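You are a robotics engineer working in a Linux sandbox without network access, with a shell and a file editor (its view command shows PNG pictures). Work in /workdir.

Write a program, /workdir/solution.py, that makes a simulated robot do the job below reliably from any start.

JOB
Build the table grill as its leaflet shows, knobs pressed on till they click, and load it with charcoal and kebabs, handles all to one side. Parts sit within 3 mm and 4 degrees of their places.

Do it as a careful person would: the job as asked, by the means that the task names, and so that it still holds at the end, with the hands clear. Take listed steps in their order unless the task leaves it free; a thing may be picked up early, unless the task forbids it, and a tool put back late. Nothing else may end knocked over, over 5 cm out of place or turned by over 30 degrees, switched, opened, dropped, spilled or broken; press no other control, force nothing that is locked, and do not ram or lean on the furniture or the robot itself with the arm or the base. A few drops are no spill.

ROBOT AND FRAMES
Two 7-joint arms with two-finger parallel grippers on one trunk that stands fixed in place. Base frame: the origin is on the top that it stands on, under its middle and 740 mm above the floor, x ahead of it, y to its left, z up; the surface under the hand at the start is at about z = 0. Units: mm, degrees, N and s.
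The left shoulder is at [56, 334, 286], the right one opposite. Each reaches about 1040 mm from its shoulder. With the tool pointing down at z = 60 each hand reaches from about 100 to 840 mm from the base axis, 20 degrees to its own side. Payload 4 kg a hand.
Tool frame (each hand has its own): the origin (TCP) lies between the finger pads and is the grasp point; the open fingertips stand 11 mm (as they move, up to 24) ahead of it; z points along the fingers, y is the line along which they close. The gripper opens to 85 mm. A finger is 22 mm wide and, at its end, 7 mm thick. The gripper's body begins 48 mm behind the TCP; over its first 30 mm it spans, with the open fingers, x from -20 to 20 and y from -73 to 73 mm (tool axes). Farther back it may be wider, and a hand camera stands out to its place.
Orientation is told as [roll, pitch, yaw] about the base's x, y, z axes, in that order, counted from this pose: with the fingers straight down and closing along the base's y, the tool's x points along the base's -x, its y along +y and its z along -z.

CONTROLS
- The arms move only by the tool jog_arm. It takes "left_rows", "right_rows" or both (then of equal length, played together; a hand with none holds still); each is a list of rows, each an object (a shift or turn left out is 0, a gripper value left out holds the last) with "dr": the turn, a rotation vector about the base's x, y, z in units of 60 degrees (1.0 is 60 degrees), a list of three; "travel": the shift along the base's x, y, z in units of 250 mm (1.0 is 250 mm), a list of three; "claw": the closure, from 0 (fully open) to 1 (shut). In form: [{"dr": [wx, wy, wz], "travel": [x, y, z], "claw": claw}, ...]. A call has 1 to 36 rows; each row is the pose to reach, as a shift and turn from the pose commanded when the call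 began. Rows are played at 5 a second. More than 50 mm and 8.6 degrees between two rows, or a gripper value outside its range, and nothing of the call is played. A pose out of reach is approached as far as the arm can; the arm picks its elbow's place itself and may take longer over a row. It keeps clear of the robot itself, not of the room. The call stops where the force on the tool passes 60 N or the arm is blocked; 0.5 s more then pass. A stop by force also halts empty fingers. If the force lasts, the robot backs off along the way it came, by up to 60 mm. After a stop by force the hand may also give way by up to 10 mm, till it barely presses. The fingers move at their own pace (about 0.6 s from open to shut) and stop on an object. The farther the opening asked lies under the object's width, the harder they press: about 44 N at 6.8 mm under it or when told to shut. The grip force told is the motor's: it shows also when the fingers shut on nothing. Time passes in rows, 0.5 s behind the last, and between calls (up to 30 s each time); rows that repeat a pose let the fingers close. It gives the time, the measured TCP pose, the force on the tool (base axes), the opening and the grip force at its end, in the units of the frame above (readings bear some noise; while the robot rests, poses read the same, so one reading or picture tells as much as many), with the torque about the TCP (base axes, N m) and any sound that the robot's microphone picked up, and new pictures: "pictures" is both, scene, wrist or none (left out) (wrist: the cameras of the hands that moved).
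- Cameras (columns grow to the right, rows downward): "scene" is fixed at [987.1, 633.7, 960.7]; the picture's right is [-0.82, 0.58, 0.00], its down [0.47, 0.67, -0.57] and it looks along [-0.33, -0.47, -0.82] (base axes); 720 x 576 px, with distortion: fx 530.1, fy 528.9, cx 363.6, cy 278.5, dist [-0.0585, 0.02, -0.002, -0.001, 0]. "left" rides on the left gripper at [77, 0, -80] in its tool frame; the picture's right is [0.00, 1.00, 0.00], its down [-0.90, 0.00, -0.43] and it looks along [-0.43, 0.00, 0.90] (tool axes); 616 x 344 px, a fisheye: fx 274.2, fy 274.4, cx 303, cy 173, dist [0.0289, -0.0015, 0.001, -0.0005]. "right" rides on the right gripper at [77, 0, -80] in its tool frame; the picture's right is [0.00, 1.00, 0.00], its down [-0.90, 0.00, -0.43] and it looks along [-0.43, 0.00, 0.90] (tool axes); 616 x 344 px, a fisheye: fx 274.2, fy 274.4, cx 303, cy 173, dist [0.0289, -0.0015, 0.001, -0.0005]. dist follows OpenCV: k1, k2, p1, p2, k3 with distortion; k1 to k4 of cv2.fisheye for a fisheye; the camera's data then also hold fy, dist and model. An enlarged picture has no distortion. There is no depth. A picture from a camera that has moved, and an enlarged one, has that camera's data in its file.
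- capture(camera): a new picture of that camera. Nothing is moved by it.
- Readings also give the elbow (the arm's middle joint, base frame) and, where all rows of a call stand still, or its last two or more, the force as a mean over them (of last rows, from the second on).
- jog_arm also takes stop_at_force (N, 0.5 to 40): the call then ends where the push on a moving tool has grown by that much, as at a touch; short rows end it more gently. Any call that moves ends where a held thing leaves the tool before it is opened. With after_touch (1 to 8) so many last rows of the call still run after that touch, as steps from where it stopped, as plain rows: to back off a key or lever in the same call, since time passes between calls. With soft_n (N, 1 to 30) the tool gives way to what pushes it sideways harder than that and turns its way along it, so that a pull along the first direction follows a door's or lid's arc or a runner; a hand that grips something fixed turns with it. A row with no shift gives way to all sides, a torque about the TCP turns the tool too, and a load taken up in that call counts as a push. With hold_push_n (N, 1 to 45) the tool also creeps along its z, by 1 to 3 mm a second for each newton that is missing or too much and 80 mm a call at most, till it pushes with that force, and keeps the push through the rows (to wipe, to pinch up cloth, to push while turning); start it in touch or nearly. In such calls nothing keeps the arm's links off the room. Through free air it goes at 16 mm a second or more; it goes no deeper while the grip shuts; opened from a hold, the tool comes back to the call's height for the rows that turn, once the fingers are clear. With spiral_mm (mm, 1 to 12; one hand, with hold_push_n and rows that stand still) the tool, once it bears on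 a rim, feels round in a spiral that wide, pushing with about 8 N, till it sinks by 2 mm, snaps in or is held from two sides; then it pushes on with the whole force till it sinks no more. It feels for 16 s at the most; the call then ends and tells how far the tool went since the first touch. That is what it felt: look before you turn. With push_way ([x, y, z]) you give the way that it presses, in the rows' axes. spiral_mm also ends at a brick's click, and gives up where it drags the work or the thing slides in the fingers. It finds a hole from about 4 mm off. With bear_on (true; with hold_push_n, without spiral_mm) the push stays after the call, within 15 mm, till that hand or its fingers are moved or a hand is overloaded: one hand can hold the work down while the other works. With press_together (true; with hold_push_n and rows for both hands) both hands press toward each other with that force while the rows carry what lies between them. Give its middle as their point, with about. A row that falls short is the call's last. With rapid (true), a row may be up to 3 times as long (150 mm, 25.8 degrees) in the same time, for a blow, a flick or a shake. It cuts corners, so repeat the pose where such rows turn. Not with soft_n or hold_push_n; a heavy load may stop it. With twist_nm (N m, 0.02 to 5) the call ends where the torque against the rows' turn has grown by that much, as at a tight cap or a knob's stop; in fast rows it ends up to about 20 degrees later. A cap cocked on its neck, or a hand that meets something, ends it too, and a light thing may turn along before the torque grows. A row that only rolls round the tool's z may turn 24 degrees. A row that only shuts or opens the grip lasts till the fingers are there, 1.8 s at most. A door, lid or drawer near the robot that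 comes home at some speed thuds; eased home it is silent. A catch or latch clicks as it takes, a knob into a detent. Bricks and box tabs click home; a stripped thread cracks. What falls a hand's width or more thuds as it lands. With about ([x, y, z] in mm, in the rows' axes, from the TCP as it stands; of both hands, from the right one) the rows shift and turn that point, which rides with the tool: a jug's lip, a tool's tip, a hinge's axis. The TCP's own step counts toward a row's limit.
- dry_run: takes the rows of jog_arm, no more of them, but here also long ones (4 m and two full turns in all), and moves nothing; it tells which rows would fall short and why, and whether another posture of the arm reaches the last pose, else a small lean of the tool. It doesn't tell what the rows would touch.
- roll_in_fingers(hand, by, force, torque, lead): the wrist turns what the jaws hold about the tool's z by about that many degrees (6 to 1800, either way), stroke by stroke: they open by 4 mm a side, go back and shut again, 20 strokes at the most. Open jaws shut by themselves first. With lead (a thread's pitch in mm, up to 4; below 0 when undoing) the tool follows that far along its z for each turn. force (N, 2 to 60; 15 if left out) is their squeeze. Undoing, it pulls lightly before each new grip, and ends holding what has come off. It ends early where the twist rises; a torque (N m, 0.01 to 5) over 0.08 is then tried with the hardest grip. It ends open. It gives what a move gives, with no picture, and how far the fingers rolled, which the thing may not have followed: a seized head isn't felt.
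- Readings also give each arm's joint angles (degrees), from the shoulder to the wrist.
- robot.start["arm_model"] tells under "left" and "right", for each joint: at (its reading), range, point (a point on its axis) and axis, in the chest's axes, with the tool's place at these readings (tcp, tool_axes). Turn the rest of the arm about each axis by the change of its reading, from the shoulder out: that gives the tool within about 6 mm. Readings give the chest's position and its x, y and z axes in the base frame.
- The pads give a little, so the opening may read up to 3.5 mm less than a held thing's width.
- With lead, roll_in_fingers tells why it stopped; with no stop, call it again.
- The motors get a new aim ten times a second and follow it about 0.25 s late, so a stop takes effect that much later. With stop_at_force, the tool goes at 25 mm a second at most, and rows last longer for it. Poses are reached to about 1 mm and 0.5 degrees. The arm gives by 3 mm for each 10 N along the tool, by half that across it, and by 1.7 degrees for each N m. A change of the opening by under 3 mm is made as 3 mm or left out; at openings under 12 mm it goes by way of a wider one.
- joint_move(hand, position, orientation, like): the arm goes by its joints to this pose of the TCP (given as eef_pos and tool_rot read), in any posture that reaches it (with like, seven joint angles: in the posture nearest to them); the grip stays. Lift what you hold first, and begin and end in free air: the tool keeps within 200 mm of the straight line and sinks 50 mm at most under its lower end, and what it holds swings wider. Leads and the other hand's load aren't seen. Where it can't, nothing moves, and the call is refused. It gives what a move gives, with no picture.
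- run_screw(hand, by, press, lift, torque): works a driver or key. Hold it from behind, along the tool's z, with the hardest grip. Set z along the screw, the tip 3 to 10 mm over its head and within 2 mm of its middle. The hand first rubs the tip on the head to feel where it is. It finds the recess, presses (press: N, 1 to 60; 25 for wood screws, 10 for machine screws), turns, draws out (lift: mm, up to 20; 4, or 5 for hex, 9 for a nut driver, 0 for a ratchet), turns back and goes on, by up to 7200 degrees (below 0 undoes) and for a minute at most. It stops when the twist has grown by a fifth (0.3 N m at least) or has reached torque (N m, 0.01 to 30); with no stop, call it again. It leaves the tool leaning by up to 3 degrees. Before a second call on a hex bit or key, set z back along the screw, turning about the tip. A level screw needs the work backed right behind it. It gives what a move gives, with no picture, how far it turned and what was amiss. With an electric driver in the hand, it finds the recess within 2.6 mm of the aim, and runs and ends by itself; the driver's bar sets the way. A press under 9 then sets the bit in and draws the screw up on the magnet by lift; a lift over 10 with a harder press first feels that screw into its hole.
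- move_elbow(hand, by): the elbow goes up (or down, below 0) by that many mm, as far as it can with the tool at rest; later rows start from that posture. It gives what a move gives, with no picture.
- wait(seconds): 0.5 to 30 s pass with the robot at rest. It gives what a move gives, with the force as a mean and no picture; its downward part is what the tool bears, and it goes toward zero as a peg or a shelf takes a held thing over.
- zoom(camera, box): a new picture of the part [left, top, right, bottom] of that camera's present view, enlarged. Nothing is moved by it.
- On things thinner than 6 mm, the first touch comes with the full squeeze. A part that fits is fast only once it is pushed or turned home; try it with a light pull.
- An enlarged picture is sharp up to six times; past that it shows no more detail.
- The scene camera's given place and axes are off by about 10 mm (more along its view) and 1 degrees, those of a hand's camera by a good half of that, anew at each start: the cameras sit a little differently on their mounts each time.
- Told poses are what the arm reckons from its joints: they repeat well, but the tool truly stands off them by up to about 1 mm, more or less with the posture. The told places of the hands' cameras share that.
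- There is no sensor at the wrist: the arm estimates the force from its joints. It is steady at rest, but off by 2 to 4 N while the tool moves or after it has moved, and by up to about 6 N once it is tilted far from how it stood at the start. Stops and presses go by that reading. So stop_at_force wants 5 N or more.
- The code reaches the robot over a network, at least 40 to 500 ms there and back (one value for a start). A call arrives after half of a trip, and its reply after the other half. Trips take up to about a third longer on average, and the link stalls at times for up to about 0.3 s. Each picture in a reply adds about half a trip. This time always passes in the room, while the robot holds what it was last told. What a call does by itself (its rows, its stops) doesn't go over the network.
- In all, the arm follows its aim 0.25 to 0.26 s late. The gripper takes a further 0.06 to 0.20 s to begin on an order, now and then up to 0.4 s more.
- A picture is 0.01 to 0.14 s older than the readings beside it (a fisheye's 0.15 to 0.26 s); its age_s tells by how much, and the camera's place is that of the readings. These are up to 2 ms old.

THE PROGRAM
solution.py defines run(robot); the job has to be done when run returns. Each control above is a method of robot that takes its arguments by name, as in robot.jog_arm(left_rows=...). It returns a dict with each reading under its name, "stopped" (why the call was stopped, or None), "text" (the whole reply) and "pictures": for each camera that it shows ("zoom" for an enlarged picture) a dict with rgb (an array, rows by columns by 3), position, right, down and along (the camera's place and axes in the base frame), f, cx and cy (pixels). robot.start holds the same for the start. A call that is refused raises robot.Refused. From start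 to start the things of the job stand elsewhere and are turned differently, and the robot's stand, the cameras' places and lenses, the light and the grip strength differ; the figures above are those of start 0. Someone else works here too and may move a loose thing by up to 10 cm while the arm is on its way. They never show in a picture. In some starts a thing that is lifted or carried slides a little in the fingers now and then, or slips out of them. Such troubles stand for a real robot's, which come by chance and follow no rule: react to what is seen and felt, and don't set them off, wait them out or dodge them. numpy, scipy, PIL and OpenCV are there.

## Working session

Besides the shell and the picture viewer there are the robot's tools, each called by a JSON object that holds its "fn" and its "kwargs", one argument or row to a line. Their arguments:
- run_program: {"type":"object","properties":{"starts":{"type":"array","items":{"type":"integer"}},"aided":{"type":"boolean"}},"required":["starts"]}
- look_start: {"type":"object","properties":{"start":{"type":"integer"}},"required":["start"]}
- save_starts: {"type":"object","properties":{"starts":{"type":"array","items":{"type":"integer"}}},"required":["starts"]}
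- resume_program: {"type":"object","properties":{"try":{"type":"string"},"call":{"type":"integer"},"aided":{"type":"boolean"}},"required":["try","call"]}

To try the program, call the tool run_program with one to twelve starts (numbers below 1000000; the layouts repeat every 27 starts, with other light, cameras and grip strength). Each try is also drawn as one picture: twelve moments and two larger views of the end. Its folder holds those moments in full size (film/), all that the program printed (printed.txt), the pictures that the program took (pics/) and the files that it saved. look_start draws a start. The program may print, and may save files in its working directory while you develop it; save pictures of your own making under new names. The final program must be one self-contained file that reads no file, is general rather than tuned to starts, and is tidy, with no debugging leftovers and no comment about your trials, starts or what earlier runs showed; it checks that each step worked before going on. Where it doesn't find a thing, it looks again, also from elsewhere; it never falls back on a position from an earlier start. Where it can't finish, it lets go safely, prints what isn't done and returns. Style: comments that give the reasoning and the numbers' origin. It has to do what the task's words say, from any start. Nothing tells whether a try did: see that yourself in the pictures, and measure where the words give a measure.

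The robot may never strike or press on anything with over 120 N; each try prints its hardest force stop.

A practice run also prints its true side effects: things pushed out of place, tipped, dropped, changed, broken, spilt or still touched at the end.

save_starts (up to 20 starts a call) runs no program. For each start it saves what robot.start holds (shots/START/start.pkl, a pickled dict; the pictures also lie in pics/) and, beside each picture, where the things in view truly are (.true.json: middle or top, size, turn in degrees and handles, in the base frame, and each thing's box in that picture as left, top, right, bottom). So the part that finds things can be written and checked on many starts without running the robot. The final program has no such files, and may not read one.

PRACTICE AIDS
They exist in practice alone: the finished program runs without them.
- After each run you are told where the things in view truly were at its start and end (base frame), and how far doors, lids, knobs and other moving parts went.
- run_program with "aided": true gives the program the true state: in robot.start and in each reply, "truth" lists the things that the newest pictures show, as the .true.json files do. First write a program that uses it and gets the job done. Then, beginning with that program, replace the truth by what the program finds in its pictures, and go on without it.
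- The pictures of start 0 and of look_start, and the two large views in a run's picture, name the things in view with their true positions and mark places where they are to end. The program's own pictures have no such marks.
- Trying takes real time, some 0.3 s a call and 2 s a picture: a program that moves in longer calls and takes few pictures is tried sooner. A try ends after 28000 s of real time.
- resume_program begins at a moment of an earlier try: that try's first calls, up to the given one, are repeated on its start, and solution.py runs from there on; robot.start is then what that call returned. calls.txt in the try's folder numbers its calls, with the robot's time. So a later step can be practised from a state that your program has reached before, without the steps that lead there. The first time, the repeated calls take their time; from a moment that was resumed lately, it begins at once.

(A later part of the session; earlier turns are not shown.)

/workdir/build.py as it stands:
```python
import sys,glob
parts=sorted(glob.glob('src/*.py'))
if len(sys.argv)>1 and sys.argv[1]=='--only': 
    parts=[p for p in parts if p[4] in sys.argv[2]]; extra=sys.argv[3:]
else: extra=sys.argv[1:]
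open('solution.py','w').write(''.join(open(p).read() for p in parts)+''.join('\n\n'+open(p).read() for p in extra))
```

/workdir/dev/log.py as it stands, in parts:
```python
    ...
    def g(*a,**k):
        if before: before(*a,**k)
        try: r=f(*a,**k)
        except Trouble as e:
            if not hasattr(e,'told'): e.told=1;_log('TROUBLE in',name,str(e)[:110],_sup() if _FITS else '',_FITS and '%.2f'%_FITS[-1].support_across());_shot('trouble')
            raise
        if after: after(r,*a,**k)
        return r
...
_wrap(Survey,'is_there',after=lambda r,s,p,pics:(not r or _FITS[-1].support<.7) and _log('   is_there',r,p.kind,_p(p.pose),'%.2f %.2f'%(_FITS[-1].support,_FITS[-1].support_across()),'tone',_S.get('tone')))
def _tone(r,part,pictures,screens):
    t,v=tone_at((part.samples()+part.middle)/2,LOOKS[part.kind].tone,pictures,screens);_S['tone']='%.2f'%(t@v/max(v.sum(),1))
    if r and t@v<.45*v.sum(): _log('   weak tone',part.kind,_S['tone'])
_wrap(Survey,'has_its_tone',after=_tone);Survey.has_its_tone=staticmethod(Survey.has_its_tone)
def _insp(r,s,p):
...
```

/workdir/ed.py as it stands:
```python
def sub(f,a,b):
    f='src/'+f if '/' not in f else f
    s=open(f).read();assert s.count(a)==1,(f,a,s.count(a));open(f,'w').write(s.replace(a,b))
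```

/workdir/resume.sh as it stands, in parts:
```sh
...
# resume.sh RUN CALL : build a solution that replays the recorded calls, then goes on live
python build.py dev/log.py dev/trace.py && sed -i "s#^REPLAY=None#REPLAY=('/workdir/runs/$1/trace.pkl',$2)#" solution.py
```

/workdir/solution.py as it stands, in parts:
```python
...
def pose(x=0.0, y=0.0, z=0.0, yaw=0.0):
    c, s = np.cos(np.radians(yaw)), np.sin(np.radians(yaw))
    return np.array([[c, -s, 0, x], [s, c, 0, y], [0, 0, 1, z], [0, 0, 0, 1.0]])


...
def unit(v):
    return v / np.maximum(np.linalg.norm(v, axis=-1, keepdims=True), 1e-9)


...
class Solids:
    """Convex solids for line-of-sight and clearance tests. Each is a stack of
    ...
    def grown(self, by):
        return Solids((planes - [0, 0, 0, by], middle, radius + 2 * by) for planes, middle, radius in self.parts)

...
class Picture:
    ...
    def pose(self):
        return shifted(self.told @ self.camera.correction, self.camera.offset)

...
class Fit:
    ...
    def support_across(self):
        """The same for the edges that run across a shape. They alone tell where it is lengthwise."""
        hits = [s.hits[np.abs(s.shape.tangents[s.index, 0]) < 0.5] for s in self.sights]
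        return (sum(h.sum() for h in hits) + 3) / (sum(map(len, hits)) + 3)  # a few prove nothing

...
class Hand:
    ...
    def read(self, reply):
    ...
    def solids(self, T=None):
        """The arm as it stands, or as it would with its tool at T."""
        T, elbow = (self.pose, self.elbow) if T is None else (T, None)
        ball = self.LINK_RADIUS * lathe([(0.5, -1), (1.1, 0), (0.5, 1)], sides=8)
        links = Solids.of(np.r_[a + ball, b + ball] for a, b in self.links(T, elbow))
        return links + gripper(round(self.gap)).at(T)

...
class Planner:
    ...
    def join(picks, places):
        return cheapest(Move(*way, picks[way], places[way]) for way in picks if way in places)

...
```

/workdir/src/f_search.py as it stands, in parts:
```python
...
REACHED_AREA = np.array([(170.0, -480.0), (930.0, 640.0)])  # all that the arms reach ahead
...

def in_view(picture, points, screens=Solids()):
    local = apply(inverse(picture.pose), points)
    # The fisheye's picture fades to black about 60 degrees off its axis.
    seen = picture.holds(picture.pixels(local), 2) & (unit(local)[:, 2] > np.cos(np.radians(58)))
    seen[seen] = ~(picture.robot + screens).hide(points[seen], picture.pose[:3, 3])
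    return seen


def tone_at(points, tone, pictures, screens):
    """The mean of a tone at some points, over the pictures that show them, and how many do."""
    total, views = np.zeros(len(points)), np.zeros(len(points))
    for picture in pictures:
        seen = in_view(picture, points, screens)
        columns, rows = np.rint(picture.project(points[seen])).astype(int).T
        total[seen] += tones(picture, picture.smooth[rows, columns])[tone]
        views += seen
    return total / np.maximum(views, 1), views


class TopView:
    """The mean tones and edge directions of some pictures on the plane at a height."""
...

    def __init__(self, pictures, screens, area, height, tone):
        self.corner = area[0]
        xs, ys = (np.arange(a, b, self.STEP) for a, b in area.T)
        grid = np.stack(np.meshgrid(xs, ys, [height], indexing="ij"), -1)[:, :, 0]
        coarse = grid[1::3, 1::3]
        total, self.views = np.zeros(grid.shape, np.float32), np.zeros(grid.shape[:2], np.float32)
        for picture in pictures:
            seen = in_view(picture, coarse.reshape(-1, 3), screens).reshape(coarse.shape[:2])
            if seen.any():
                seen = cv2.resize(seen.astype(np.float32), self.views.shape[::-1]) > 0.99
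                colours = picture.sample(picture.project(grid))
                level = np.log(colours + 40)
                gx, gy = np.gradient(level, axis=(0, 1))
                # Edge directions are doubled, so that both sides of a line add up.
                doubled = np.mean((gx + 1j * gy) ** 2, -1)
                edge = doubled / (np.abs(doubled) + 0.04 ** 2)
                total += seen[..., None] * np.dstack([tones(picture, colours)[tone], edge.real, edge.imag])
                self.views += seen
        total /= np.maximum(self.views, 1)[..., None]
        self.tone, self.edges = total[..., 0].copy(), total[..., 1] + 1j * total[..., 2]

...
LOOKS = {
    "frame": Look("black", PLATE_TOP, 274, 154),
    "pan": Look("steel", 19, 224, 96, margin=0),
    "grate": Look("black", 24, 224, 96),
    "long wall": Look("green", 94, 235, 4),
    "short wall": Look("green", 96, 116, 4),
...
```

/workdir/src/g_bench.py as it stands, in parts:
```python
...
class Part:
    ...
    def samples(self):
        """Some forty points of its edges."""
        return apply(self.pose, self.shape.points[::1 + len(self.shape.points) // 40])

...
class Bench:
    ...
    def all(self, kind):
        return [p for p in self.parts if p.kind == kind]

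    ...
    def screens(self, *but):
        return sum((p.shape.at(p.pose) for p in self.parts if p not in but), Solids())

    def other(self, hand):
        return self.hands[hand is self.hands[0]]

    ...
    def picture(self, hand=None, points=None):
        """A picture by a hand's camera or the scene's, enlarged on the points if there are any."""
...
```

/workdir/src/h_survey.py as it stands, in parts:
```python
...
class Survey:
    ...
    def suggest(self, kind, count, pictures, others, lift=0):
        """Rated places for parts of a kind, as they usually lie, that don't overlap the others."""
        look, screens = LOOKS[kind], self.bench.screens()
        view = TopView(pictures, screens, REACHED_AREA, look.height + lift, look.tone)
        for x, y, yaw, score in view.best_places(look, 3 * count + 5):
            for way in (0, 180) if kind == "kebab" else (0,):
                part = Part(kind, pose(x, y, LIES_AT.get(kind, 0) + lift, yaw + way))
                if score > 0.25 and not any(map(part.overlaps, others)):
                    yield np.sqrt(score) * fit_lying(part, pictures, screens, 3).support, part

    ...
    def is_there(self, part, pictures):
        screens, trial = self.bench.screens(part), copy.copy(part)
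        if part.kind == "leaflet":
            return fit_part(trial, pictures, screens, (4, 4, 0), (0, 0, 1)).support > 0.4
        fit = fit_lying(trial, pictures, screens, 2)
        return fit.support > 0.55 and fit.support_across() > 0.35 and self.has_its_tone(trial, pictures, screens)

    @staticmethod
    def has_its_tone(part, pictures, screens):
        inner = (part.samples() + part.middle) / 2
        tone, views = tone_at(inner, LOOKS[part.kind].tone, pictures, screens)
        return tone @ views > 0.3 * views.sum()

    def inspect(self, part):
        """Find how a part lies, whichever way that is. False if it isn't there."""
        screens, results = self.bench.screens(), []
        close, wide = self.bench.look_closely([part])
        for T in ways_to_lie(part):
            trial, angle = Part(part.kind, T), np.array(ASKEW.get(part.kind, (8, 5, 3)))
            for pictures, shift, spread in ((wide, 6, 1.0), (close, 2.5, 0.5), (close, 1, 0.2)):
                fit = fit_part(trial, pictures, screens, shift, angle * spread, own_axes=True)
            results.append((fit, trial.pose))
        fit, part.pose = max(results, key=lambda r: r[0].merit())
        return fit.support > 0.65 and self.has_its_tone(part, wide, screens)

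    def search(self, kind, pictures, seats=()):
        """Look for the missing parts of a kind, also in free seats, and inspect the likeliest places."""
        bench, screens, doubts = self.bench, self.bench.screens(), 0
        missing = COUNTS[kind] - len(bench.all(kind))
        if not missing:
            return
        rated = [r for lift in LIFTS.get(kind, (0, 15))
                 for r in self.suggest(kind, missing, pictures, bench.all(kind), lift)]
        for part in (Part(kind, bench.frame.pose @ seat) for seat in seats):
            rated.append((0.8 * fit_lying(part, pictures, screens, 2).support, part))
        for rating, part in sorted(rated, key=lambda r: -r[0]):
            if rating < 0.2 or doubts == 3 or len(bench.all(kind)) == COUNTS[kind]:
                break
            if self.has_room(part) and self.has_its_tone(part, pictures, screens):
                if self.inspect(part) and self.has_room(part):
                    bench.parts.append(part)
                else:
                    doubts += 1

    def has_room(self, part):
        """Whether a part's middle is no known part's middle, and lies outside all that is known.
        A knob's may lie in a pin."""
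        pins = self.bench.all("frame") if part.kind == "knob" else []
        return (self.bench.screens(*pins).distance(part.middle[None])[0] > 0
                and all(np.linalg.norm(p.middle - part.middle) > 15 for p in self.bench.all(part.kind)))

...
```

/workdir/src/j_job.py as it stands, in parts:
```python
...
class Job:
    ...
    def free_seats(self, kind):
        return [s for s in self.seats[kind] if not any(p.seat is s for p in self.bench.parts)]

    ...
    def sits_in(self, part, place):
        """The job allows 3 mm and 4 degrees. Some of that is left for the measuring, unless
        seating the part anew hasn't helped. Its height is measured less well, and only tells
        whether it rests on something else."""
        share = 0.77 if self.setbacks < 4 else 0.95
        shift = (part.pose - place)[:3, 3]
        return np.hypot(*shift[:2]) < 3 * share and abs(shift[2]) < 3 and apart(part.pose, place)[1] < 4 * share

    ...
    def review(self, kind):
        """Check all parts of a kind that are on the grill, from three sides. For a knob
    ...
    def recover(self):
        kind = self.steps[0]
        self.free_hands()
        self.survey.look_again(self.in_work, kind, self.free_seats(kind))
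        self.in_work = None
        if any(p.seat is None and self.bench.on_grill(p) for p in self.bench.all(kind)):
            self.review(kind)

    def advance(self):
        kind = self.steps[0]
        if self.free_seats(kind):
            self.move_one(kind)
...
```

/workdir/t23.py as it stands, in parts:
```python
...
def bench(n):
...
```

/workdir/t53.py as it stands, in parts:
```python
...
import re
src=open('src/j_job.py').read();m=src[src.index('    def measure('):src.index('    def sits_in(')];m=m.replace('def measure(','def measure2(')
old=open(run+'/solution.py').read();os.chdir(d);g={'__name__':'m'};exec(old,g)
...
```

View /workdir/view/v.png

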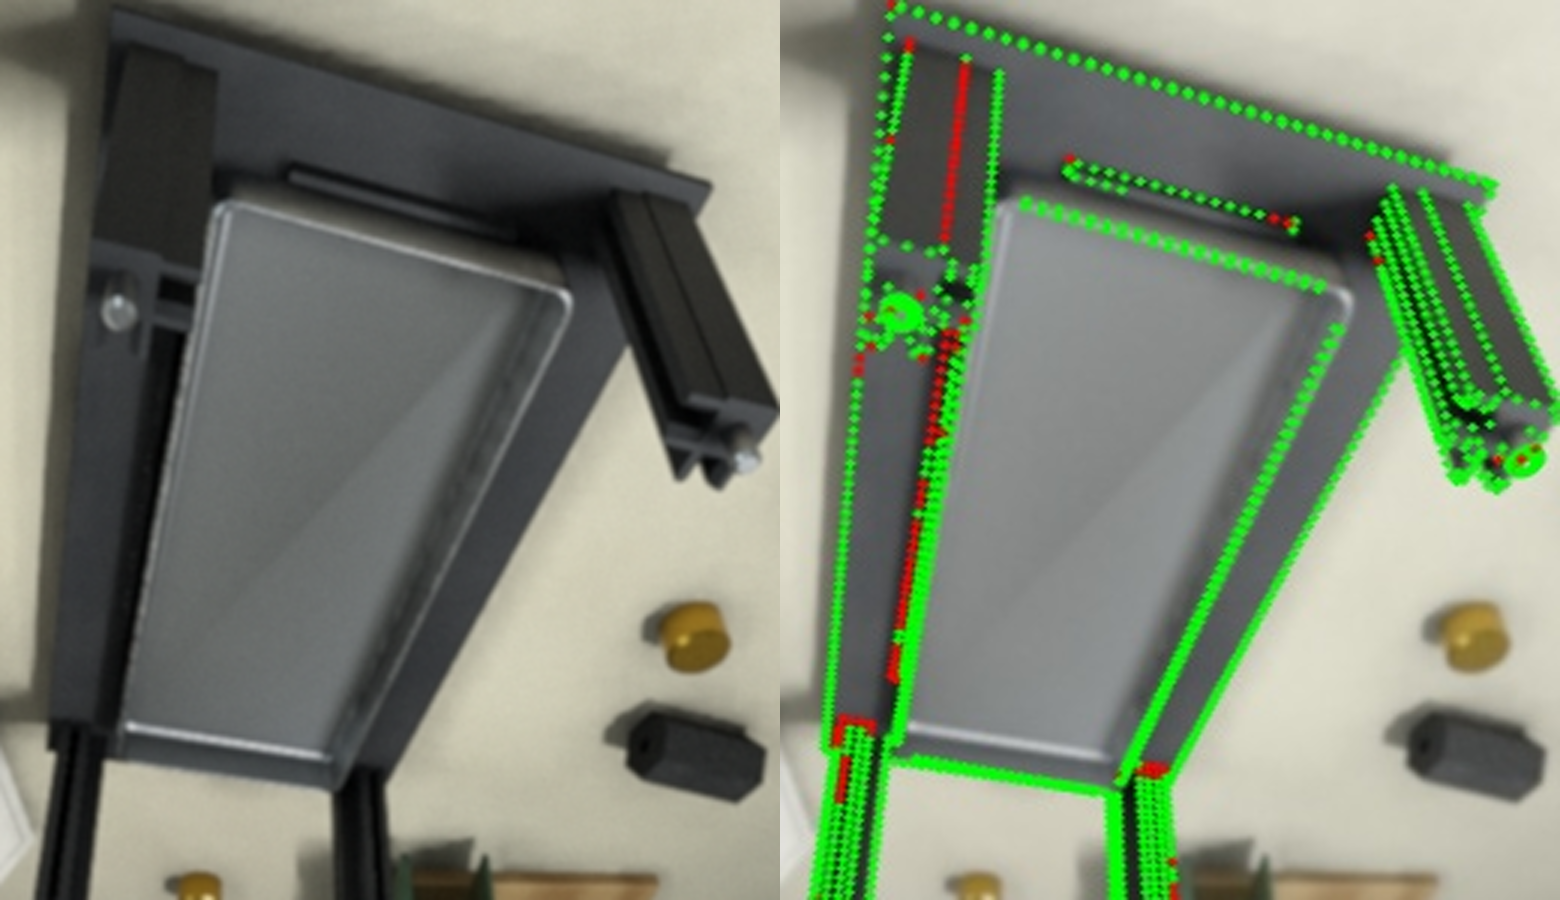

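```bash
cd /workdir; python - <<'E'
from ed import sub
sub('j_job.py','''abs(shift[2]) < 3 and''','''abs(shift[2]) < 4 and''')
sub('j_job.py','''        else:
            self.review(kind)
            if not self.free_seats(kind):
                self.steps.pop(0)
''','''        else:
            if kind in ("briquette", "kebab"):  # they lie loose, so one may have shifted another
                self.review(kind)
            if not self.free_seats(kind):
                self.steps.pop(0)
''')
sub('f_search.py','''def in_view(picture, points, screens=Solids()):
''','''class Cover:
    """What makes the tone at a point no evidence: a thing before it, or one of that tone behind it."""

    def __init__(self, screens, alike):
        self.screens, self.alike = screens, alike

    def hide(self, points, eye):
        return self.screens.hide(points, eye) | self.alike.hide(points + 150 * unit(points - eye), eye)


def in_view(picture, points, screens=Solids()):
''')
sub('f_search.py','''    seen[seen] = ~(picture.robot + screens).hide(points[seen], picture.pose[:3, 3])
''','''    for solids in (picture.robot, screens):
        seen[seen] = ~solids.hide(points[seen], picture.pose[:3, 3])
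''')
sub('f_search.py','def tone_at(points, tone, pictures, screens):','def tone_at(points, tone, pictures, cover):')
sub('f_search.py','seen = in_view(picture, points, screens)\n        columns','seen = in_view(picture, points, cover)\n        columns')
sub('f_search.py','def __init__(self, pictures, screens, area, height, tone):','def __init__(self, pictures, cover, area, height, tone):')
sub('f_search.py','coarse.reshape(-1, 3), screens)','coarse.reshape(-1, 3), cover)')
sub('g_bench.py','''    def other(self, hand):
''','''    def cover(self, kind, *but):
        """The frame doesn't count among the things of a tone, as parts of any tone lie on it."""
        unlike = [p for p in self.parts if p.kind in ("frame", "leaflet") or LOOKS[p.kind].tone != LOOKS[kind].tone]
        return Cover(self.screens(*but), self.screens(*but, *unlike).grown(2))

    def other(self, hand):
''')
sub('h_survey.py','view = TopView(pictures, screens, REACHED_AREA','view = TopView(pictures, self.bench.cover(kind), REACHED_AREA')
sub('h_survey.py','''        return fit.support > 0.55 and fit.support_across() > 0.35 and self.has_its_tone(trial, pictures, screens)

    @staticmethod
    def has_its_tone(part, pictures, screens):
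        inner = (part.samples() + part.middle) / 2
        tone, views = tone_at(inner, LOOKS[part.kind].tone, pictures, screens)
''','''        return fit.support > 0.55 and fit.support_across() > 0.35 and self.has_its_tone(part, pictures)

    def has_its_tone(self, part, pictures):
        inner = (part.samples() + part.middle) / 2
        tone, views = tone_at(inner, LOOKS[part.kind].tone, pictures, self.bench.cover(part.kind, part))
''')
sub('h_survey.py','self.has_its_tone(part, wide, screens)','self.has_its_tone(part, wide)')
sub('h_survey.py','self.has_its_tone(part, pictures, screens):','self.has_its_tone(part, pictures):')
sub('dev/log.py','''def _tone(r,part,pictures,screens):
    t,v=tone_at((part.samples()+part.middle)/2,LOOKS[part.kind].tone,pictures,screens)''','''def _tone(r,s,part,pictures):
    t,v=tone_at((part.samples()+part.middle)/2,LOOKS[part.kind].tone,pictures,s.bench.cover(part.kind,part))''')
sub('dev/log.py',';Survey.has_its_tone=staticmethod(Survey.has_its_tone)','')
E
cat > t54.py <<'E'
# replays a record with its own solution up to a look_again, then runs the new survey on its pictures (no inspecting)
import sys,os,glob,copy,time,numpy as np
run=os.path.abspath('runs/'+sys.argv[1]);d='/tmp/mock'+sys.argv[1];os.makedirs(d,exist_ok=True)
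new={'__name__':'n'};exec(''.join(open(p).read() for p in sorted(glob.glob('src/*.py'))),new)
old=open(run+'/solution.py').read();os.chdir(d);g={'__name__':'m'};exec(old,g)
S=g['Survey'];os_=S.search
def conv(s):
    b=new['Bench'].__new__(new['Bench']);b.__dict__.update(s.bench.__dict__);return new['Survey'](b)
def search(s,kind,pics,seats=()):
    m=g['COUNTS'][kind]-len(s.bench.all(kind));n=conv(s)
    if m:
        for lift in g['LIFTS'].get(kind,(0,15)):
            for r,p in sorted(n.suggest(kind,m,pics,s.bench.all(kind),lift),key=lambda r:-r[0])[:4]: print(g['REC'].n,kind,lift,'%.2f'%r,g['_p'](p.pose),n.has_room(p),n.has_its_tone(p,pics))
    for p in s.bench.all(kind):
        if p.seat is None and not n.has_its_tone(p,pics): print(g['REC'].n,'NO TONE',kind,g['_p'](p.pose))
    return os_(s,kind,pics,seats)
S.search=search
of=S.find
def find(s,kind,count,pics,least=.45):
    n=conv(s);print('find',kind,' '.join('%.2f'%r for r in sorted((r for r,p in n.suggest(kind,count,pics,s.bench.parts)),reverse=True)[:count+1]),'| old',' '.join('%.2f'%r for r in sorted((r for r,p in s.suggest(kind,count,pics,s.bench.parts)),reverse=True)[:count+1]))
    return of(s,kind,count,pics,least)
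S.find=find
g['REC']=g['Recorder'](None,run+'/trace.pkl',int(sys.argv[2]),False)
try: g['_run'](g['REC'])
except g['EndOfRecord'] as e: print('end of record')
E
(python t54.py 024_start19 410 > /tmp/o1 2>&1 &  python t54.py 024_start7 290 > /tmp/o2 2>&1; wait); cat /tmp/o1 /tmp/o2 | cut -c1-200
```

```text
find frame 0.61 0.15 | old 0.61 0.15
find long wall 0.62 0.61 0.27 | old 0.62 0.61 0.27
find short wall 0.69 0.67 0.34 | old 0.68 0.67 0.36
find grate 0.79 0.50 | old 0.79 0.50
find pan 0.78 0.44 | old 0.78 0.44
find kebab 0.75 0.75 0.71 0.71 0.56 | old 0.75 0.75 0.71 0.71 0.56
find briquette 0.73 0.70 0.67 0.67 0.66 0.43 | old 0.73 0.70 0.67 0.67 0.66 0.43
find knob 0.70 0.65 0.59 0.58 | old 0.70 0.65 0.59 0.58
Trouble: a pan doesn't go into its place
120 pan 0 0.73 [781.6 -241.1 0.0 | 89.8 0.0] True True
120 pan 0 0.41 [781.5 -303.7 0.0 | 90.1 0.0] True True
120 pan 0 0.35 [509.1 67.9 0.0 | 75.9 0.0] True False
120 pan 0 0.33 [685.6 336.2 0.0 | 176.8 0.0] True True
120 pan 15 0.45 [777.1 -224.6 15.0 | 90.0 0.0] True True
120 pan 15 0.41 [481.0 71.1 15.0 | 75.1 0.0] True True
120 pan 15 0.40 [691.2 346.3 15.0 | 178.3 0.0] True True
120 pan 15 0.39 [480.5 71.2 15.0 | 75.7 0.0] True True
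Trouble: the right arm was stopped in row 4 (right hand): the held thing left the tool
296 short wall 0 0.57 [662.1 -256.1 10.0 | 87.2 0.0] True True
296 short wall 15 0.32 [664.4 -261.1 25.0 | 85.7 0.0] True True
296 short wall 15 0.30 [663.3 -256.3 25.0 | 88.0 0.0] True True
end of record
find frame 0.62 0.41 | old 0.62 0.41
find long wall 0.72 0.65 0.38 | old 0.72 0.65 0.38
find short wall 0.73 0.69 | old 0.70 0.69
find grate 0.83 0.51 | old 0.83 0.51
find pan 0.76 0.41 | old 0.76 0.41
find kebab 0.73 0.70 0.69 0.67 0.52 | old 0.73 0.70 0.69 0.67 0.52
find briquette 0.81 0.81 0.77 0.76 0.71 0.26 | old 0.81 0.81 0.77 0.76 0.71 0.26
find knob 0.72 0.72 0.72 0.70 | old 0.72 0.72 0.72 0.70
Trouble: a knob doesn't click
283 knob 109 0.59 [488.2 -61.2 109.0 | 60.0 0.0] True True
Trouble: a knob isn't to be seen
end of record
```

```bash
cd /workdir; python build.py dev/log.py dev/trace.py; python -m pyflakes solution.py 2>/dev/null | head
```

```text
(no output)
```

{"fn": "run_program", "kwargs": {
  "starts": [47,48,49,50,51,52,53,54],
  "aided": true
}}

```text
start 47: the program ran to its end; ended at 1076 s after 464 calls; force stops 0; side effects: none; picture: runs/028_start47/film.png
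truly, at the start (base frame, mm): black grill frame middle [550.0, 80.0, 60.0], turned 90.0 degrees; steel ash pan middle [716.0, -277.0, 10.0], turned 88.0 degrees; iron coal grate middle [365.0, 427.0, 13.0], turned -166.0 degrees; long grill wall middle [526.0, -210.0, 55.0], turned 83.0 degrees; short grill wall middle [610.0, -221.0, 55.0], turned 83.0 degrees; long grill wall middle [485.0, -205.0, 55.0], turned 83.0 degrees; short grill wall middle [568.0, -216.0, 55.0], turned 83.0 degrees; charcoal briquette middle [802.0, -159.0, 14.0], turned -175.0 degrees; charcoal briquette middle [727.0, -87.0, 14.0], turned 46.0 degrees; charcoal briquette middle [783.0, 64.0, 14.0], turned -164.0 degrees; charcoal briquette middle [801.0, 221.0, 14.0], turned 104.0 degrees; charcoal briquette middle [472.0, 267.0, 14.0], turned -35.0 degrees; seekh kebab middle [668.0, 332.0, 16.0], turned 81.0 degrees; seekh kebab middle [676.0, 388.0, 16.0], turned 81.0 degrees; seekh kebab middle [685.0, 443.0, 16.0], turned 81.0 degrees; seekh kebab middle [693.0, 498.0, 16.0], turned 81.0 degrees
truly, at the end (base frame, mm): black grill frame middle [550.0, 80.0, 60.0], turned 90.0 degrees; steel ash pan middle [550.0, 80.0, 28.0], turned 90.0 degrees; iron coal grate middle [551.0, 81.0, 45.0], turned 90.0 degrees; long grill wall middle [485.0, 80.0, 63.0], turned -90.0 degrees; short grill wall middle [550.0, -45.0, 63.0], turned 180.0 degrees; long grill wall middle [615.0, 79.0, 63.0], turned 90.0 degrees; short grill wall middle [550.0, 206.0, 63.0], turned 0.0 degrees; charcoal briquette middle [550.0, 80.0, 56.0], turned -90.0 degrees; charcoal briquette middle [549.0, 123.0, 56.0], turned 90.0 degrees; charcoal briquette middle [550.0, 38.0, 56.0], turned 90.0 degrees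; charcoal briquette middle [549.0, -4.0, 56.0], turned 90.0 degrees; charcoal briquette middle [550.0, 164.0, 56.0], turned 90.0 degrees; seekh kebab middle [570.0, 155.0, 98.0], turned 90.0 degrees; seekh kebab middle [570.0, 5.0, 98.0], turned 90.0 degrees; seekh kebab middle [571.0, 55.0, 98.0], turned 90.0 degrees; seekh kebab middle [570.0, 105.0, 98.0], turned 90.0 degrees
Trouble: the left arm was stopped in row 7 (left hand): the held thing left the tool
Trouble: the left arm was stopped in row 17 (left hand): the held thing left the tool
The grill is built and loaded.
real 1362 s, cpu 120 s, 464 calls

start 48: the program ran to its end; ended at 1192 s after 478 calls; force stops 0; side effects: none; picture: runs/028_start48/film.png
truly, at the start (base frame, mm): black grill frame middle [542.0, 57.0, 60.0], turned 91.0 degrees; steel ash pan middle [671.0, -263.0, 10.0], turned 88.0 degrees; iron coal grate middle [344.0, 423.0, 13.0], turned -179.0 degrees; long grill wall middle [458.0, -248.0, 55.0], turned 87.0 degrees; short grill wall middle [542.0, -253.0, 55.0], turned 87.0 degrees; long grill wall middle [416.0, -246.0, 55.0], turned 87.0 degrees; short grill wall middle [500.0, -251.0, 55.0], turned 87.0 degrees; charcoal briquette middle [738.0, -81.0, 14.0], turned -14.0 degrees; charcoal briquette middle [787.0, 1.0, 14.0], turned 168.0 degrees; charcoal briquette middle [673.0, 208.0, 14.0], turned -31.0 degrees; charcoal briquette middle [717.0, -6.0, 14.0], turned 169.0 degrees; charcoal briquette middle [766.0, 241.0, 14.0], turned 78.0 degrees; seekh kebab middle [687.0, 338.0, 16.0], turned 96.0 degrees; seekh kebab middle [681.0, 394.0, 16.0], turned 96.0 degrees; seekh kebab middle [675.0, 450.0, 16.0], turned 96.0 degrees;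 seekh kebab middle [669.0, 505.0, 16.0], turned 96.0 degrees
truly, at the end (base frame, mm): black grill frame middle [542.0, 57.0, 60.0], turned 91.0 degrees; steel ash pan middle [542.0, 57.0, 28.0], turned -89.0 degrees; iron coal grate middle [542.0, 57.0, 45.0], turned 91.0 degrees; long grill wall middle [477.0, 56.0, 63.0], turned -89.0 degrees; short grill wall middle [544.0, -68.0, 63.0], turned -179.0 degrees; long grill wall middle [607.0, 57.0, 63.0], turned 91.0 degrees; short grill wall middle [539.0, 181.0, 63.0], turned 1.0 degrees; charcoal briquette middle [543.0, 16.0, 56.0], turned -89.0 degrees; charcoal briquette middle [541.0, 98.0, 56.0], turned 91.0 degrees; charcoal briquette middle [544.0, -28.0, 56.0], turned -89.0 degrees; charcoal briquette middle [542.0, 141.0, 56.0], turned -89.0 degrees; charcoal briquette middle [543.0, 57.0, 56.0], turned -89.0 degrees; seekh kebab middle [563.0, 33.0, 98.0], turned 90.0 degrees; seekh kebab middle [563.0, -18.0, 98.0], turned 91.0 degrees; seekh kebab middle [560.0, 132.0, 98.0], turned 90.0 degrees; seekh kebab middle [561.0, 82.0, 98.0], turned 90.0 degrees
Trouble: a grate isn't where it was
Trouble: a grate isn't where it was
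Trouble: a grate isn't where it was
The grill is built and loaded.
real 1456 s, cpu 135 s, 478 calls

start 49: the program ran to its end; ended at 829 s after 381 calls; force stops 0; side effects: none; picture: runs/028_start49/film.png
truly, at the start (base frame, mm): black grill frame middle [587.0, 97.0, 60.0], turned 91.0 degrees; steel ash pan middle [779.0, -248.0, 10.0], turned 81.0 degrees; iron coal grate middle [425.0, 403.0, 13.0], turned 178.0 degrees; long grill wall middle [548.0, -254.0, 55.0], turned 62.0 degrees; short grill wall middle [622.0, -293.0, 55.0], turned 62.0 degrees; long grill wall middle [511.0, -234.0, 55.0], turned 62.0 degrees; short grill wall middle [585.0, -274.0, 55.0], turned 62.0 degrees; charcoal briquette middle [576.0, -94.0, 14.0], turned -82.0 degrees; charcoal briquette middle [816.0, -14.0, 14.0], turned 121.0 degrees; charcoal briquette middle [840.0, 60.0, 14.0], turned 110.0 degrees; charcoal briquette middle [746.0, 222.0, 14.0], turned 133.0 degrees; charcoal briquette middle [735.0, 42.0, 14.0], turned 39.0 degrees; seekh kebab middle [755.0, 309.0, 16.0], turned 88.0 degrees; seekh kebab middle [757.0, 365.0, 16.0], turned 88.0 degrees; seekh kebab middle [759.0, 421.0, 16.0], turned 88.0 degrees; seekh kebab middle [760.0, 477.0, 16.0], turned 88.0 degrees
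truly, at the end (base frame, mm): black grill frame middle [587.0, 97.0, 60.0], turned 91.0 degrees; steel ash pan middle [587.0, 97.0, 28.0], turned 91.0 degrees; iron coal grate middle [587.0, 97.0, 45.0], turned -89.0 degrees; long grill wall middle [522.0, 96.0, 63.0], turned 91.0 degrees; short grill wall middle [589.0, -28.0, 63.0], turned -179.0 degrees; long grill wall middle [652.0, 98.0, 63.0], turned 91.0 degrees; short grill wall middle [584.0, 222.0, 63.0], turned -179.0 degrees; charcoal briquette middle [586.0, 139.0, 56.0], turned -89.0 degrees; charcoal briquette middle [587.0, 97.0, 56.0], turned 91.0 degrees; charcoal briquette middle [587.0, 55.0, 56.0], turned 91.0 degrees; charcoal briquette middle [589.0, 13.0, 56.0], turned 91.0 degrees; charcoal briquette middle [586.0, 182.0, 56.0], turned 91.0 degrees; seekh kebab middle [606.0, 172.0, 98.0], turned 91.0 degrees; seekh kebab middle [609.0, 23.0, 98.0], turned 91.0 degrees; seekh kebab middle [607.0, 73.0, 98.0], turned 91.0 degrees; seekh kebab middle [607.0, 123.0, 98.0], turned 91.0 degrees
The grill is built and loaded.
real 1167 s, cpu 98 s, 381 calls

start 50: the program ran to its end; ended at 898 s after 378 calls; force stops 0; side effects: none; picture: runs/028_start50/film.png
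truly, at the start (base frame, mm): black grill frame middle [508.0, 102.0, 60.0], turned -180.0 degrees; steel ash pan middle [765.0, -236.0, 10.0], turned 96.0 degrees; iron coal grate middle [435.0, 457.0, 13.0], turned 50.0 degrees; long grill wall middle [485.0, -214.0, 55.0], turned 63.0 degrees; short grill wall middle [560.0, -253.0, 55.0], turned 63.0 degrees; long grill wall middle [448.0, -195.0, 55.0], turned 63.0 degrees; short grill wall middle [522.0, -233.0, 55.0], turned 63.0 degrees; charcoal briquette middle [798.0, 201.0, 14.0], turned 91.0 degrees; charcoal briquette middle [653.0, -46.0, 14.0], turned -9.0 degrees; charcoal briquette middle [707.0, 75.0, 14.0], turned -75.0 degrees; charcoal briquette middle [793.0, -60.0, 14.0], turned 3.0 degrees; charcoal briquette middle [692.0, 205.0, 14.0], turned 153.0 degrees; seekh kebab middle [709.0, 326.0, 16.0], turned 93.0 degrees; seekh kebab middle [706.0, 381.0, 16.0], turned 93.0 degrees; seekh kebab middle [703.0, 437.0, 16.0], turned 93.0 degrees; seekh kebab middle [699.0, 493.0, 16.0], turned 93.0 degrees
truly, at the end (base frame, mm): black grill frame middle [508.0, 102.0, 60.0], turned -180.0 degrees; steel ash pan middle [509.0, 102.0, 28.0], turned -180.0 degrees; iron coal grate middle [509.0, 102.0, 45.0], turned 0.0 degrees; long grill wall middle [508.0, 167.0, 63.0], turned 0.0 degrees; short grill wall middle [383.0, 101.0, 63.0], turned 90.0 degrees; long grill wall middle [509.0, 37.0, 63.0], turned 0.0 degrees; short grill wall middle [633.0, 102.0, 63.0], turned 90.0 degrees; charcoal briquette middle [508.0, 101.0, 56.0], turned -180.0 degrees; charcoal briquette middle [551.0, 102.0, 56.0], turned 0.0 degrees; charcoal briquette middle [467.0, 102.0, 56.0], turned -180.0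 degrees; charcoal briquette middle [593.0, 102.0, 56.0], turned 0.0 degrees; charcoal briquette middle [424.0, 101.0, 56.0], turned -179.0 degrees; seekh kebab middle [483.0, 82.0, 98.0], turned 0.0 degrees; seekh kebab middle [434.0, 82.0, 98.0], turned 0.0 degrees; seekh kebab middle [584.0, 83.0, 98.0], turned 0.0 degrees; seekh kebab middle [533.0, 83.0, 98.0], turned 0.0 degrees
The grill is built and loaded.
real 1213 s, cpu 105 s, 378 calls

start 51: the program ran to its end; ended at 857 s after 381 calls; force stops 0; side effects: none; picture: runs/028_start51/film.png
truly, at the start (base frame, mm): black grill frame middle [457.0, 104.0, 60.0], turned -94.0 degrees; steel ash pan middle [769.0, -213.0, 10.0], turned 92.0 degrees; iron coal grate middle [449.0, 429.0, 13.0], turned 107.0 degrees; long grill wall middle [578.0, -257.0, 55.0], turned 101.0 degrees; short grill wall middle [661.0, -242.0, 55.0], turned 101.0 degrees; long grill wall middle [537.0, -265.0, 55.0], turned 101.0 degrees; short grill wall middle [620.0, -250.0, 55.0], turned 101.0 degrees; charcoal briquette middle [660.0, -83.0, 14.0], turned -120.0 degrees; charcoal briquette middle [755.0, -44.0, 14.0], turned 105.0 degrees; charcoal briquette middle [688.0, 97.0, 14.0], turned 82.0 degrees; charcoal briquette middle [777.0, 43.0, 14.0], turned 90.0 degrees; charcoal briquette middle [703.0, 188.0, 14.0], turned 98.0 degrees; seekh kebab middle [684.0, 316.0, 16.0], turned 86.0 degrees; seekh kebab middle [688.0, 372.0, 16.0], turned 86.0 degrees; seekh kebab middle [692.0, 428.0, 16.0], turned 86.0 degrees; seekh kebab middle [696.0, 484.0, 16.0], turned 86.0 degrees
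truly, at the end (base frame, mm): black grill frame middle [457.0, 104.0, 60.0], turned -94.0 degrees; steel ash pan middle [458.0, 103.0, 28.0], turned -94.0 degrees; iron coal grate middle [458.0, 104.0, 45.0], turned -94.0 degrees; long grill wall middle [522.0, 100.0, 63.0], turned -94.0 degrees; short grill wall middle [449.0, -20.0, 63.0], turned 176.0 degrees; long grill wall middle [393.0, 108.0, 63.0], turned -94.0 degrees; short grill wall middle [465.0, 229.0, 63.0], turned 176.0 degrees; charcoal briquette middle [463.0, 188.0, 56.0], turned -94.0 degrees; charcoal briquette middle [457.0, 104.0, 56.0], turned 86.0 degrees; charcoal briquette middle [454.0, 62.0, 56.0], turned 86.0 degrees; charcoal briquette middle [460.0, 146.0, 56.0], turned 86.0 degrees; charcoal briquette middle [452.0, 20.0, 56.0], turned 87.0 degrees; seekh kebab middle [472.0, 28.0, 98.0], turned 86.0 degrees; seekh kebab middle [483.0, 178.0, 98.0], turned 86.0 degrees; seekh kebab middle [476.0, 78.0, 98.0], turned 86.0 degrees; seekh kebab middle [479.0, 127.0, 98.0], turned 86.0 degrees
The grill is built and loaded.
real 1196 s, cpu 122 s, 381 calls

start 52: the program ran to its end; ended at 953 s after 413 calls; force stops 0; side effects: none; picture: runs/028_start52/film.png
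truly, at the start (base frame, mm): black grill frame middle [539.0, 91.0, 60.0], turned 92.0 degrees; steel ash pan middle [762.0, -241.0, 10.0], turned 90.0 degrees; iron coal grate middle [471.0, 378.0, 13.0], turned 92.0 degrees; long grill wall middle [580.0, -201.0, 55.0], turned 91.0 degrees; short grill wall middle [664.0, -200.0, 55.0], turned 91.0 degrees; long grill wall middle [538.0, -202.0, 55.0], turned 91.0 degrees; short grill wall middle [622.0, -200.0, 55.0], turned 91.0 degrees; charcoal briquette middle [785.0, -7.0, 14.0], turned -169.0 degrees; charcoal briquette middle [693.0, 16.0, 14.0], turned -100.0 degrees; charcoal briquette middle [672.0, 111.0, 14.0], turned -168.0 degrees; charcoal briquette middle [755.0, 130.0, 14.0], turned -39.0 degrees; charcoal briquette middle [801.0, 227.0, 14.0], turned 95.0 degrees; seekh kebab middle [709.0, 330.0, 16.0], turned 96.0 degrees; seekh kebab middle [703.0, 386.0, 16.0], turned 96.0 degrees; seekh kebab middle [697.0, 442.0, 16.0], turned 96.0 degrees; seekh kebab middle [690.0, 497.0, 16.0], turned 96.0 degrees
truly, at the end (base frame, mm): black grill frame middle [539.0, 91.0, 60.0], turned 92.0 degrees; steel ash pan middle [539.0, 92.0, 28.0], turned 92.0 degrees; iron coal grate middle [538.0, 91.0, 45.0], turned -88.0 degrees; long grill wall middle [603.0, 93.0, 63.0], turned 92.0 degrees; short grill wall middle [543.0, -33.0, 63.0], turned -178.0 degrees; long grill wall middle [474.0, 89.0, 63.0], turned -88.0 degrees; short grill wall middle [534.0, 217.0, 63.0], turned 2.0 degrees; charcoal briquette middle [538.0, 92.0, 56.0], turned -88.0 degrees; charcoal briquette middle [537.0, 133.0, 56.0], turned -89.0 degrees; charcoal briquette middle [543.0, 7.0, 56.0], turned 92.0 degrees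; charcoal briquette middle [540.0, 49.0, 56.0], turned -88.0 degrees; charcoal briquette middle [536.0, 176.0, 56.0], turned -88.0 degrees; seekh kebab middle [560.0, 67.0, 98.0], turned 92.0 degrees; seekh kebab middle [556.0, 168.0, 98.0], turned 92.0 degrees; seekh kebab middle [562.0, 18.0, 98.0], turned 92.0 degrees; seekh kebab middle [558.0, 117.0, 98.0], turned 91.0 degrees
Trouble: a grate has moved from between the fingers
The grill is built and loaded.
real 1270 s, cpu 123 s, 413 calls

start 53: the program ran to its end; ended at 964 s after 413 calls; force stops 0; side effects: none; picture: runs/028_start53/film.png
truly, at the start (base frame, mm): black grill frame middle [519.0, 67.0, 60.0], turned 89.0 degrees; steel ash pan middle [762.0, -307.0, 10.0], turned 84.0 degrees; iron coal grate middle [472.0, 407.0, 13.0], turned -80.0 degrees; long grill wall middle [573.0, -212.0, 55.0], turned 90.0 degrees; short grill wall middle [657.0, -213.0, 55.0], turned 90.0 degrees; long grill wall middle [531.0, -212.0, 55.0], turned 90.0 degrees; short grill wall middle [615.0, -212.0, 55.0], turned 90.0 degrees; charcoal briquette middle [725.0, -146.0, 14.0], turned -60.0 degrees; charcoal briquette middle [804.0, -77.0, 14.0], turned 169.0 degrees; charcoal briquette middle [710.0, 233.0, 14.0], turned 70.0 degrees; charcoal briquette middle [781.0, 101.0, 14.0], turned 72.0 degrees; charcoal briquette middle [777.0, 204.0, 14.0], turned 180.0 degrees; seekh kebab middle [686.0, 320.0, 16.0], turned 87.0 degrees; seekh kebab middle [689.0, 376.0, 16.0], turned 87.0 degrees; seekh kebab middle [692.0, 432.0, 16.0], turned 87.0 degrees; seekh kebab middle [695.0, 488.0, 16.0], turned 87.0 degrees
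truly, at the end (base frame, mm): black grill frame middle [519.0, 67.0, 60.0], turned 89.0 degrees; steel ash pan middle [518.0, 68.0, 28.0], turned 89.0 degrees; iron coal grate middle [519.0, 69.0, 45.0], turned 89.0 degrees; long grill wall middle [584.0, 66.0, 63.0], turned 89.0 degrees; short grill wall middle [516.0, -57.0, 63.0], turned 179.0 degrees; long grill wall middle [454.0, 67.0, 63.0], turned -91.0 degrees; short grill wall middle [521.0, 193.0, 63.0], turned -1.0 degrees; charcoal briquette middle [518.0, 25.0, 56.0], turned -90.0 degrees; charcoal briquette middle [519.0, 109.0, 56.0], turned -91.0 degrees; charcoal briquette middle [518.0, 67.0, 56.0], turned -91.0 degrees; charcoal briquette middle [520.0, 152.0, 56.0], turned -91.0 degrees; charcoal briquette middle [517.0, -17.0, 56.0], turned 89.0 degrees; seekh kebab middle [540.0, 142.0, 98.0], turned 89.0 degrees; seekh kebab middle [537.0, -8.0, 98.0], turned 89.0 degrees; seekh kebab middle [539.0, 91.0, 98.0], turned 89.0 degrees; seekh kebab middle [538.0, 42.0, 98.0], turned 89.0 degrees
Trouble: the left arm was stopped in row 6 (left hand): the held thing left the tool
The grill is built and loaded.
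real 1286 s, cpu 122 s, 413 calls

start 54: the program ran to its end; ended at 1014 s after 453 calls; force stops 0; side effects: none; picture: runs/028_start54/film.png
truly, at the start (base frame, mm): black grill frame middle [524.0, 100.0, 60.0], turned 94.0 degrees; steel ash pan middle [761.0, -269.0, 10.0], turned 88.0 degrees; iron coal grate middle [460.0, 417.0, 13.0], turned 78.0 degrees; long grill wall middle [547.0, -181.0, 55.0], turned 106.0 degrees; short grill wall middle [628.0, -158.0, 55.0], turned 106.0 degrees; long grill wall middle [507.0, -192.0, 55.0], turned 106.0 degrees; short grill wall middle [588.0, -169.0, 55.0], turned 106.0 degrees; charcoal briquette middle [805.0, -66.0, 14.0], turned -49.0 degrees; charcoal briquette middle [724.0, -64.0, 14.0], turned -52.0 degrees; charcoal briquette middle [781.0, 94.0, 14.0], turned -36.0 degrees; charcoal briquette middle [662.0, 41.0, 14.0], turned -80.0 degrees; charcoal briquette middle [800.0, 182.0, 14.0], turned -27.0 degrees; seekh kebab middle [699.0, 337.0, 16.0], turned 86.0 degrees; seekh kebab middle [702.0, 393.0, 16.0], turned 86.0 degrees; seekh kebab middle [706.0, 449.0, 16.0], turned 86.0 degrees; seekh kebab middle [709.0, 505.0, 16.0], turned 86.0 degrees
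truly, at the end (base frame, mm): black grill frame middle [524.0, 100.0, 60.0], turned 94.0 degrees; steel ash pan middle [524.0, 100.0, 28.0], turned 94.0 degrees; iron coal grate middle [524.0, 100.0, 45.0], turned 95.0 degrees; long grill wall middle [459.0, 95.0, 63.0], turned -86.0 degrees; short grill wall middle [532.0, -25.0, 63.0], turned 4.0 degrees; long grill wall middle [588.0, 105.0, 63.0], turned 94.0 degrees; short grill wall middle [514.0, 225.0, 63.0], turned 4.0 degrees; charcoal briquette middle [517.0, 184.0, 56.0], turned -86.0 degrees; charcoal briquette middle [528.0, 58.0, 56.0], turned -85.0 degrees; charcoal briquette middle [529.0, 15.0, 56.0], turned -86.0 degrees; charcoal briquette middle [521.0, 142.0, 56.0], turned -86.0 degrees; charcoal briquette middle [523.0, 99.0, 56.0], turned -86.0 degrees; seekh kebab middle [545.0, 77.0, 98.0], turned 94.0 degrees; seekh kebab middle [549.0, 26.0, 98.0], turned 94.0 degrees; seekh kebab middle [538.0, 176.0, 98.0], turned 94.0 degrees; seekh kebab middle [542.0, 127.0, 98.0], turned 94.0 degrees
Trouble: a grate isn't where it was
Trouble: the right arm was stopped in row 4 (right hand): the held thing left the tool
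The grill is built and loaded.
real 1328 s, cpu 131 s, 453 calls
```

```bash
cd /workdir && ls && wc -l src/*.py && ls runs | tail -20
```

```text
ba0.py
ba1.py
build.py
calib.pkl
dev
dev.py
devfit.py
dv.py
ed.py
explib.py
lg.sh
mock.py
pics
press.py
resume.sh
runs
sheet.py
shots
solution.py
src
src_v1
st.py
start0
t1.py
t10.py
t11.py
t12.py
t13.py
t14.py
t15.py
t16.py
t17.py
t18.py
t19.py
t2.py
t20.py
t21.py
t22.py
t23.py
t24.py
t25.py
t26.py
t27.py
t28.py
t29.py
t3.py
t30.py
t31.py
t32.py
t4.py
t40.py
t41.py
t42.py
t5.py
t50.py
t51.py
t52.py
t53.py
t54.py
t6.py
t7.py
t8.py
t9.py
tab.py
tr.py
tri.py
view
xs.py
  198 src/a_geometry.py
  226 src/b_vision.py
  136 src/c_models.py
  269 src/d_hand.py
   64 src/e_calibrate.py
  140 src/f_search.py
  215 src/g_bench.py
  241 src/h_survey.py
  171 src/i_plan.py
  297 src/j_job.py
 1957 total
019_start7
020_start12
021_start12
022_start12
023_start12
024_start12
024_start18
024_start19
024_start7
025_start7
026_start7
027_start7
028_start47
028_start48
028_start49
028_start50
028_start51
028_start52
028_start53
028_start54
```

```bash
cd /workdir && cat lg.sh build.py ed.py && for r in runs/028_*; do echo == $r; cat $r/printed.txt | head -30; done
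```

```text
#!/bin/bash
# lg.sh RUN FROM TO : compact log
awk -v a=$2 -v b=$3 '$1>=a && $1<=b' runs/$1/dev.log | grep -v "picked;\|play . {}\|find [lskbgp]" | sed 's/stop=stopped in row/STOP/; s/ (.* hand): the force on the tool changed by as mu.*  err/ err/; s/  */ /g' | cut -c1-${4:-190}
import sys,glob
parts=sorted(glob.glob('src/*.py'))
if len(sys.argv)>1 and sys.argv[1]=='--only': 
    parts=[p for p in parts if p[4] in sys.argv[2]]; extra=sys.argv[3:]
else: extra=sys.argv[1:]
open('solution.py','w').write(''.join(open(p).read() for p in parts)+''.join('\n\n'+open(p).read() for p in extra))
def sub(f,a,b):
    f='src/'+f if '/' not in f else f
    s=open(f).read();assert s.count(a)==1,(f,a,s.count(a));open(f,'w').write(s.replace(a,b))
== runs/028_start47
Trouble: the left arm was stopped in row 7 (left hand): the held thing left the tool
Trouble: the left arm was stopped in row 17 (left hand): the held thing left the tool
The grill is built and loaded.
real 1362 s, cpu 120 s, 464 calls
== runs/028_start48
Trouble: a grate isn't where it was
Trouble: a grate isn't where it was
Trouble: a grate isn't where it was
The grill is built and loaded.
real 1456 s, cpu 135 s, 478 calls
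== runs/028_start49
The grill is built and loaded.
real 1167 s, cpu 98 s, 381 calls
== runs/028_start50
The grill is built and loaded.
real 1213 s, cpu 105 s, 378 calls
== runs/028_start51
The grill is built and loaded.
real 1196 s, cpu 122 s, 381 calls
== runs/028_start52
Trouble: a grate has moved from between the fingers
The grill is built and loaded.
real 1270 s, cpu 123 s, 413 calls
== runs/028_start53
Trouble: the left arm was stopped in row 6 (left hand): the held thing left the tool
The grill is built and loaded.
real 1286 s, cpu 122 s, 413 calls
== runs/028_start54
Trouble: a grate isn't where it was
Trouble: the right arm was stopped in row 4 (right hand): the held thing left the tool
The grill is built and loaded.
real 1328 s, cpu 131 s, 453 calls
```

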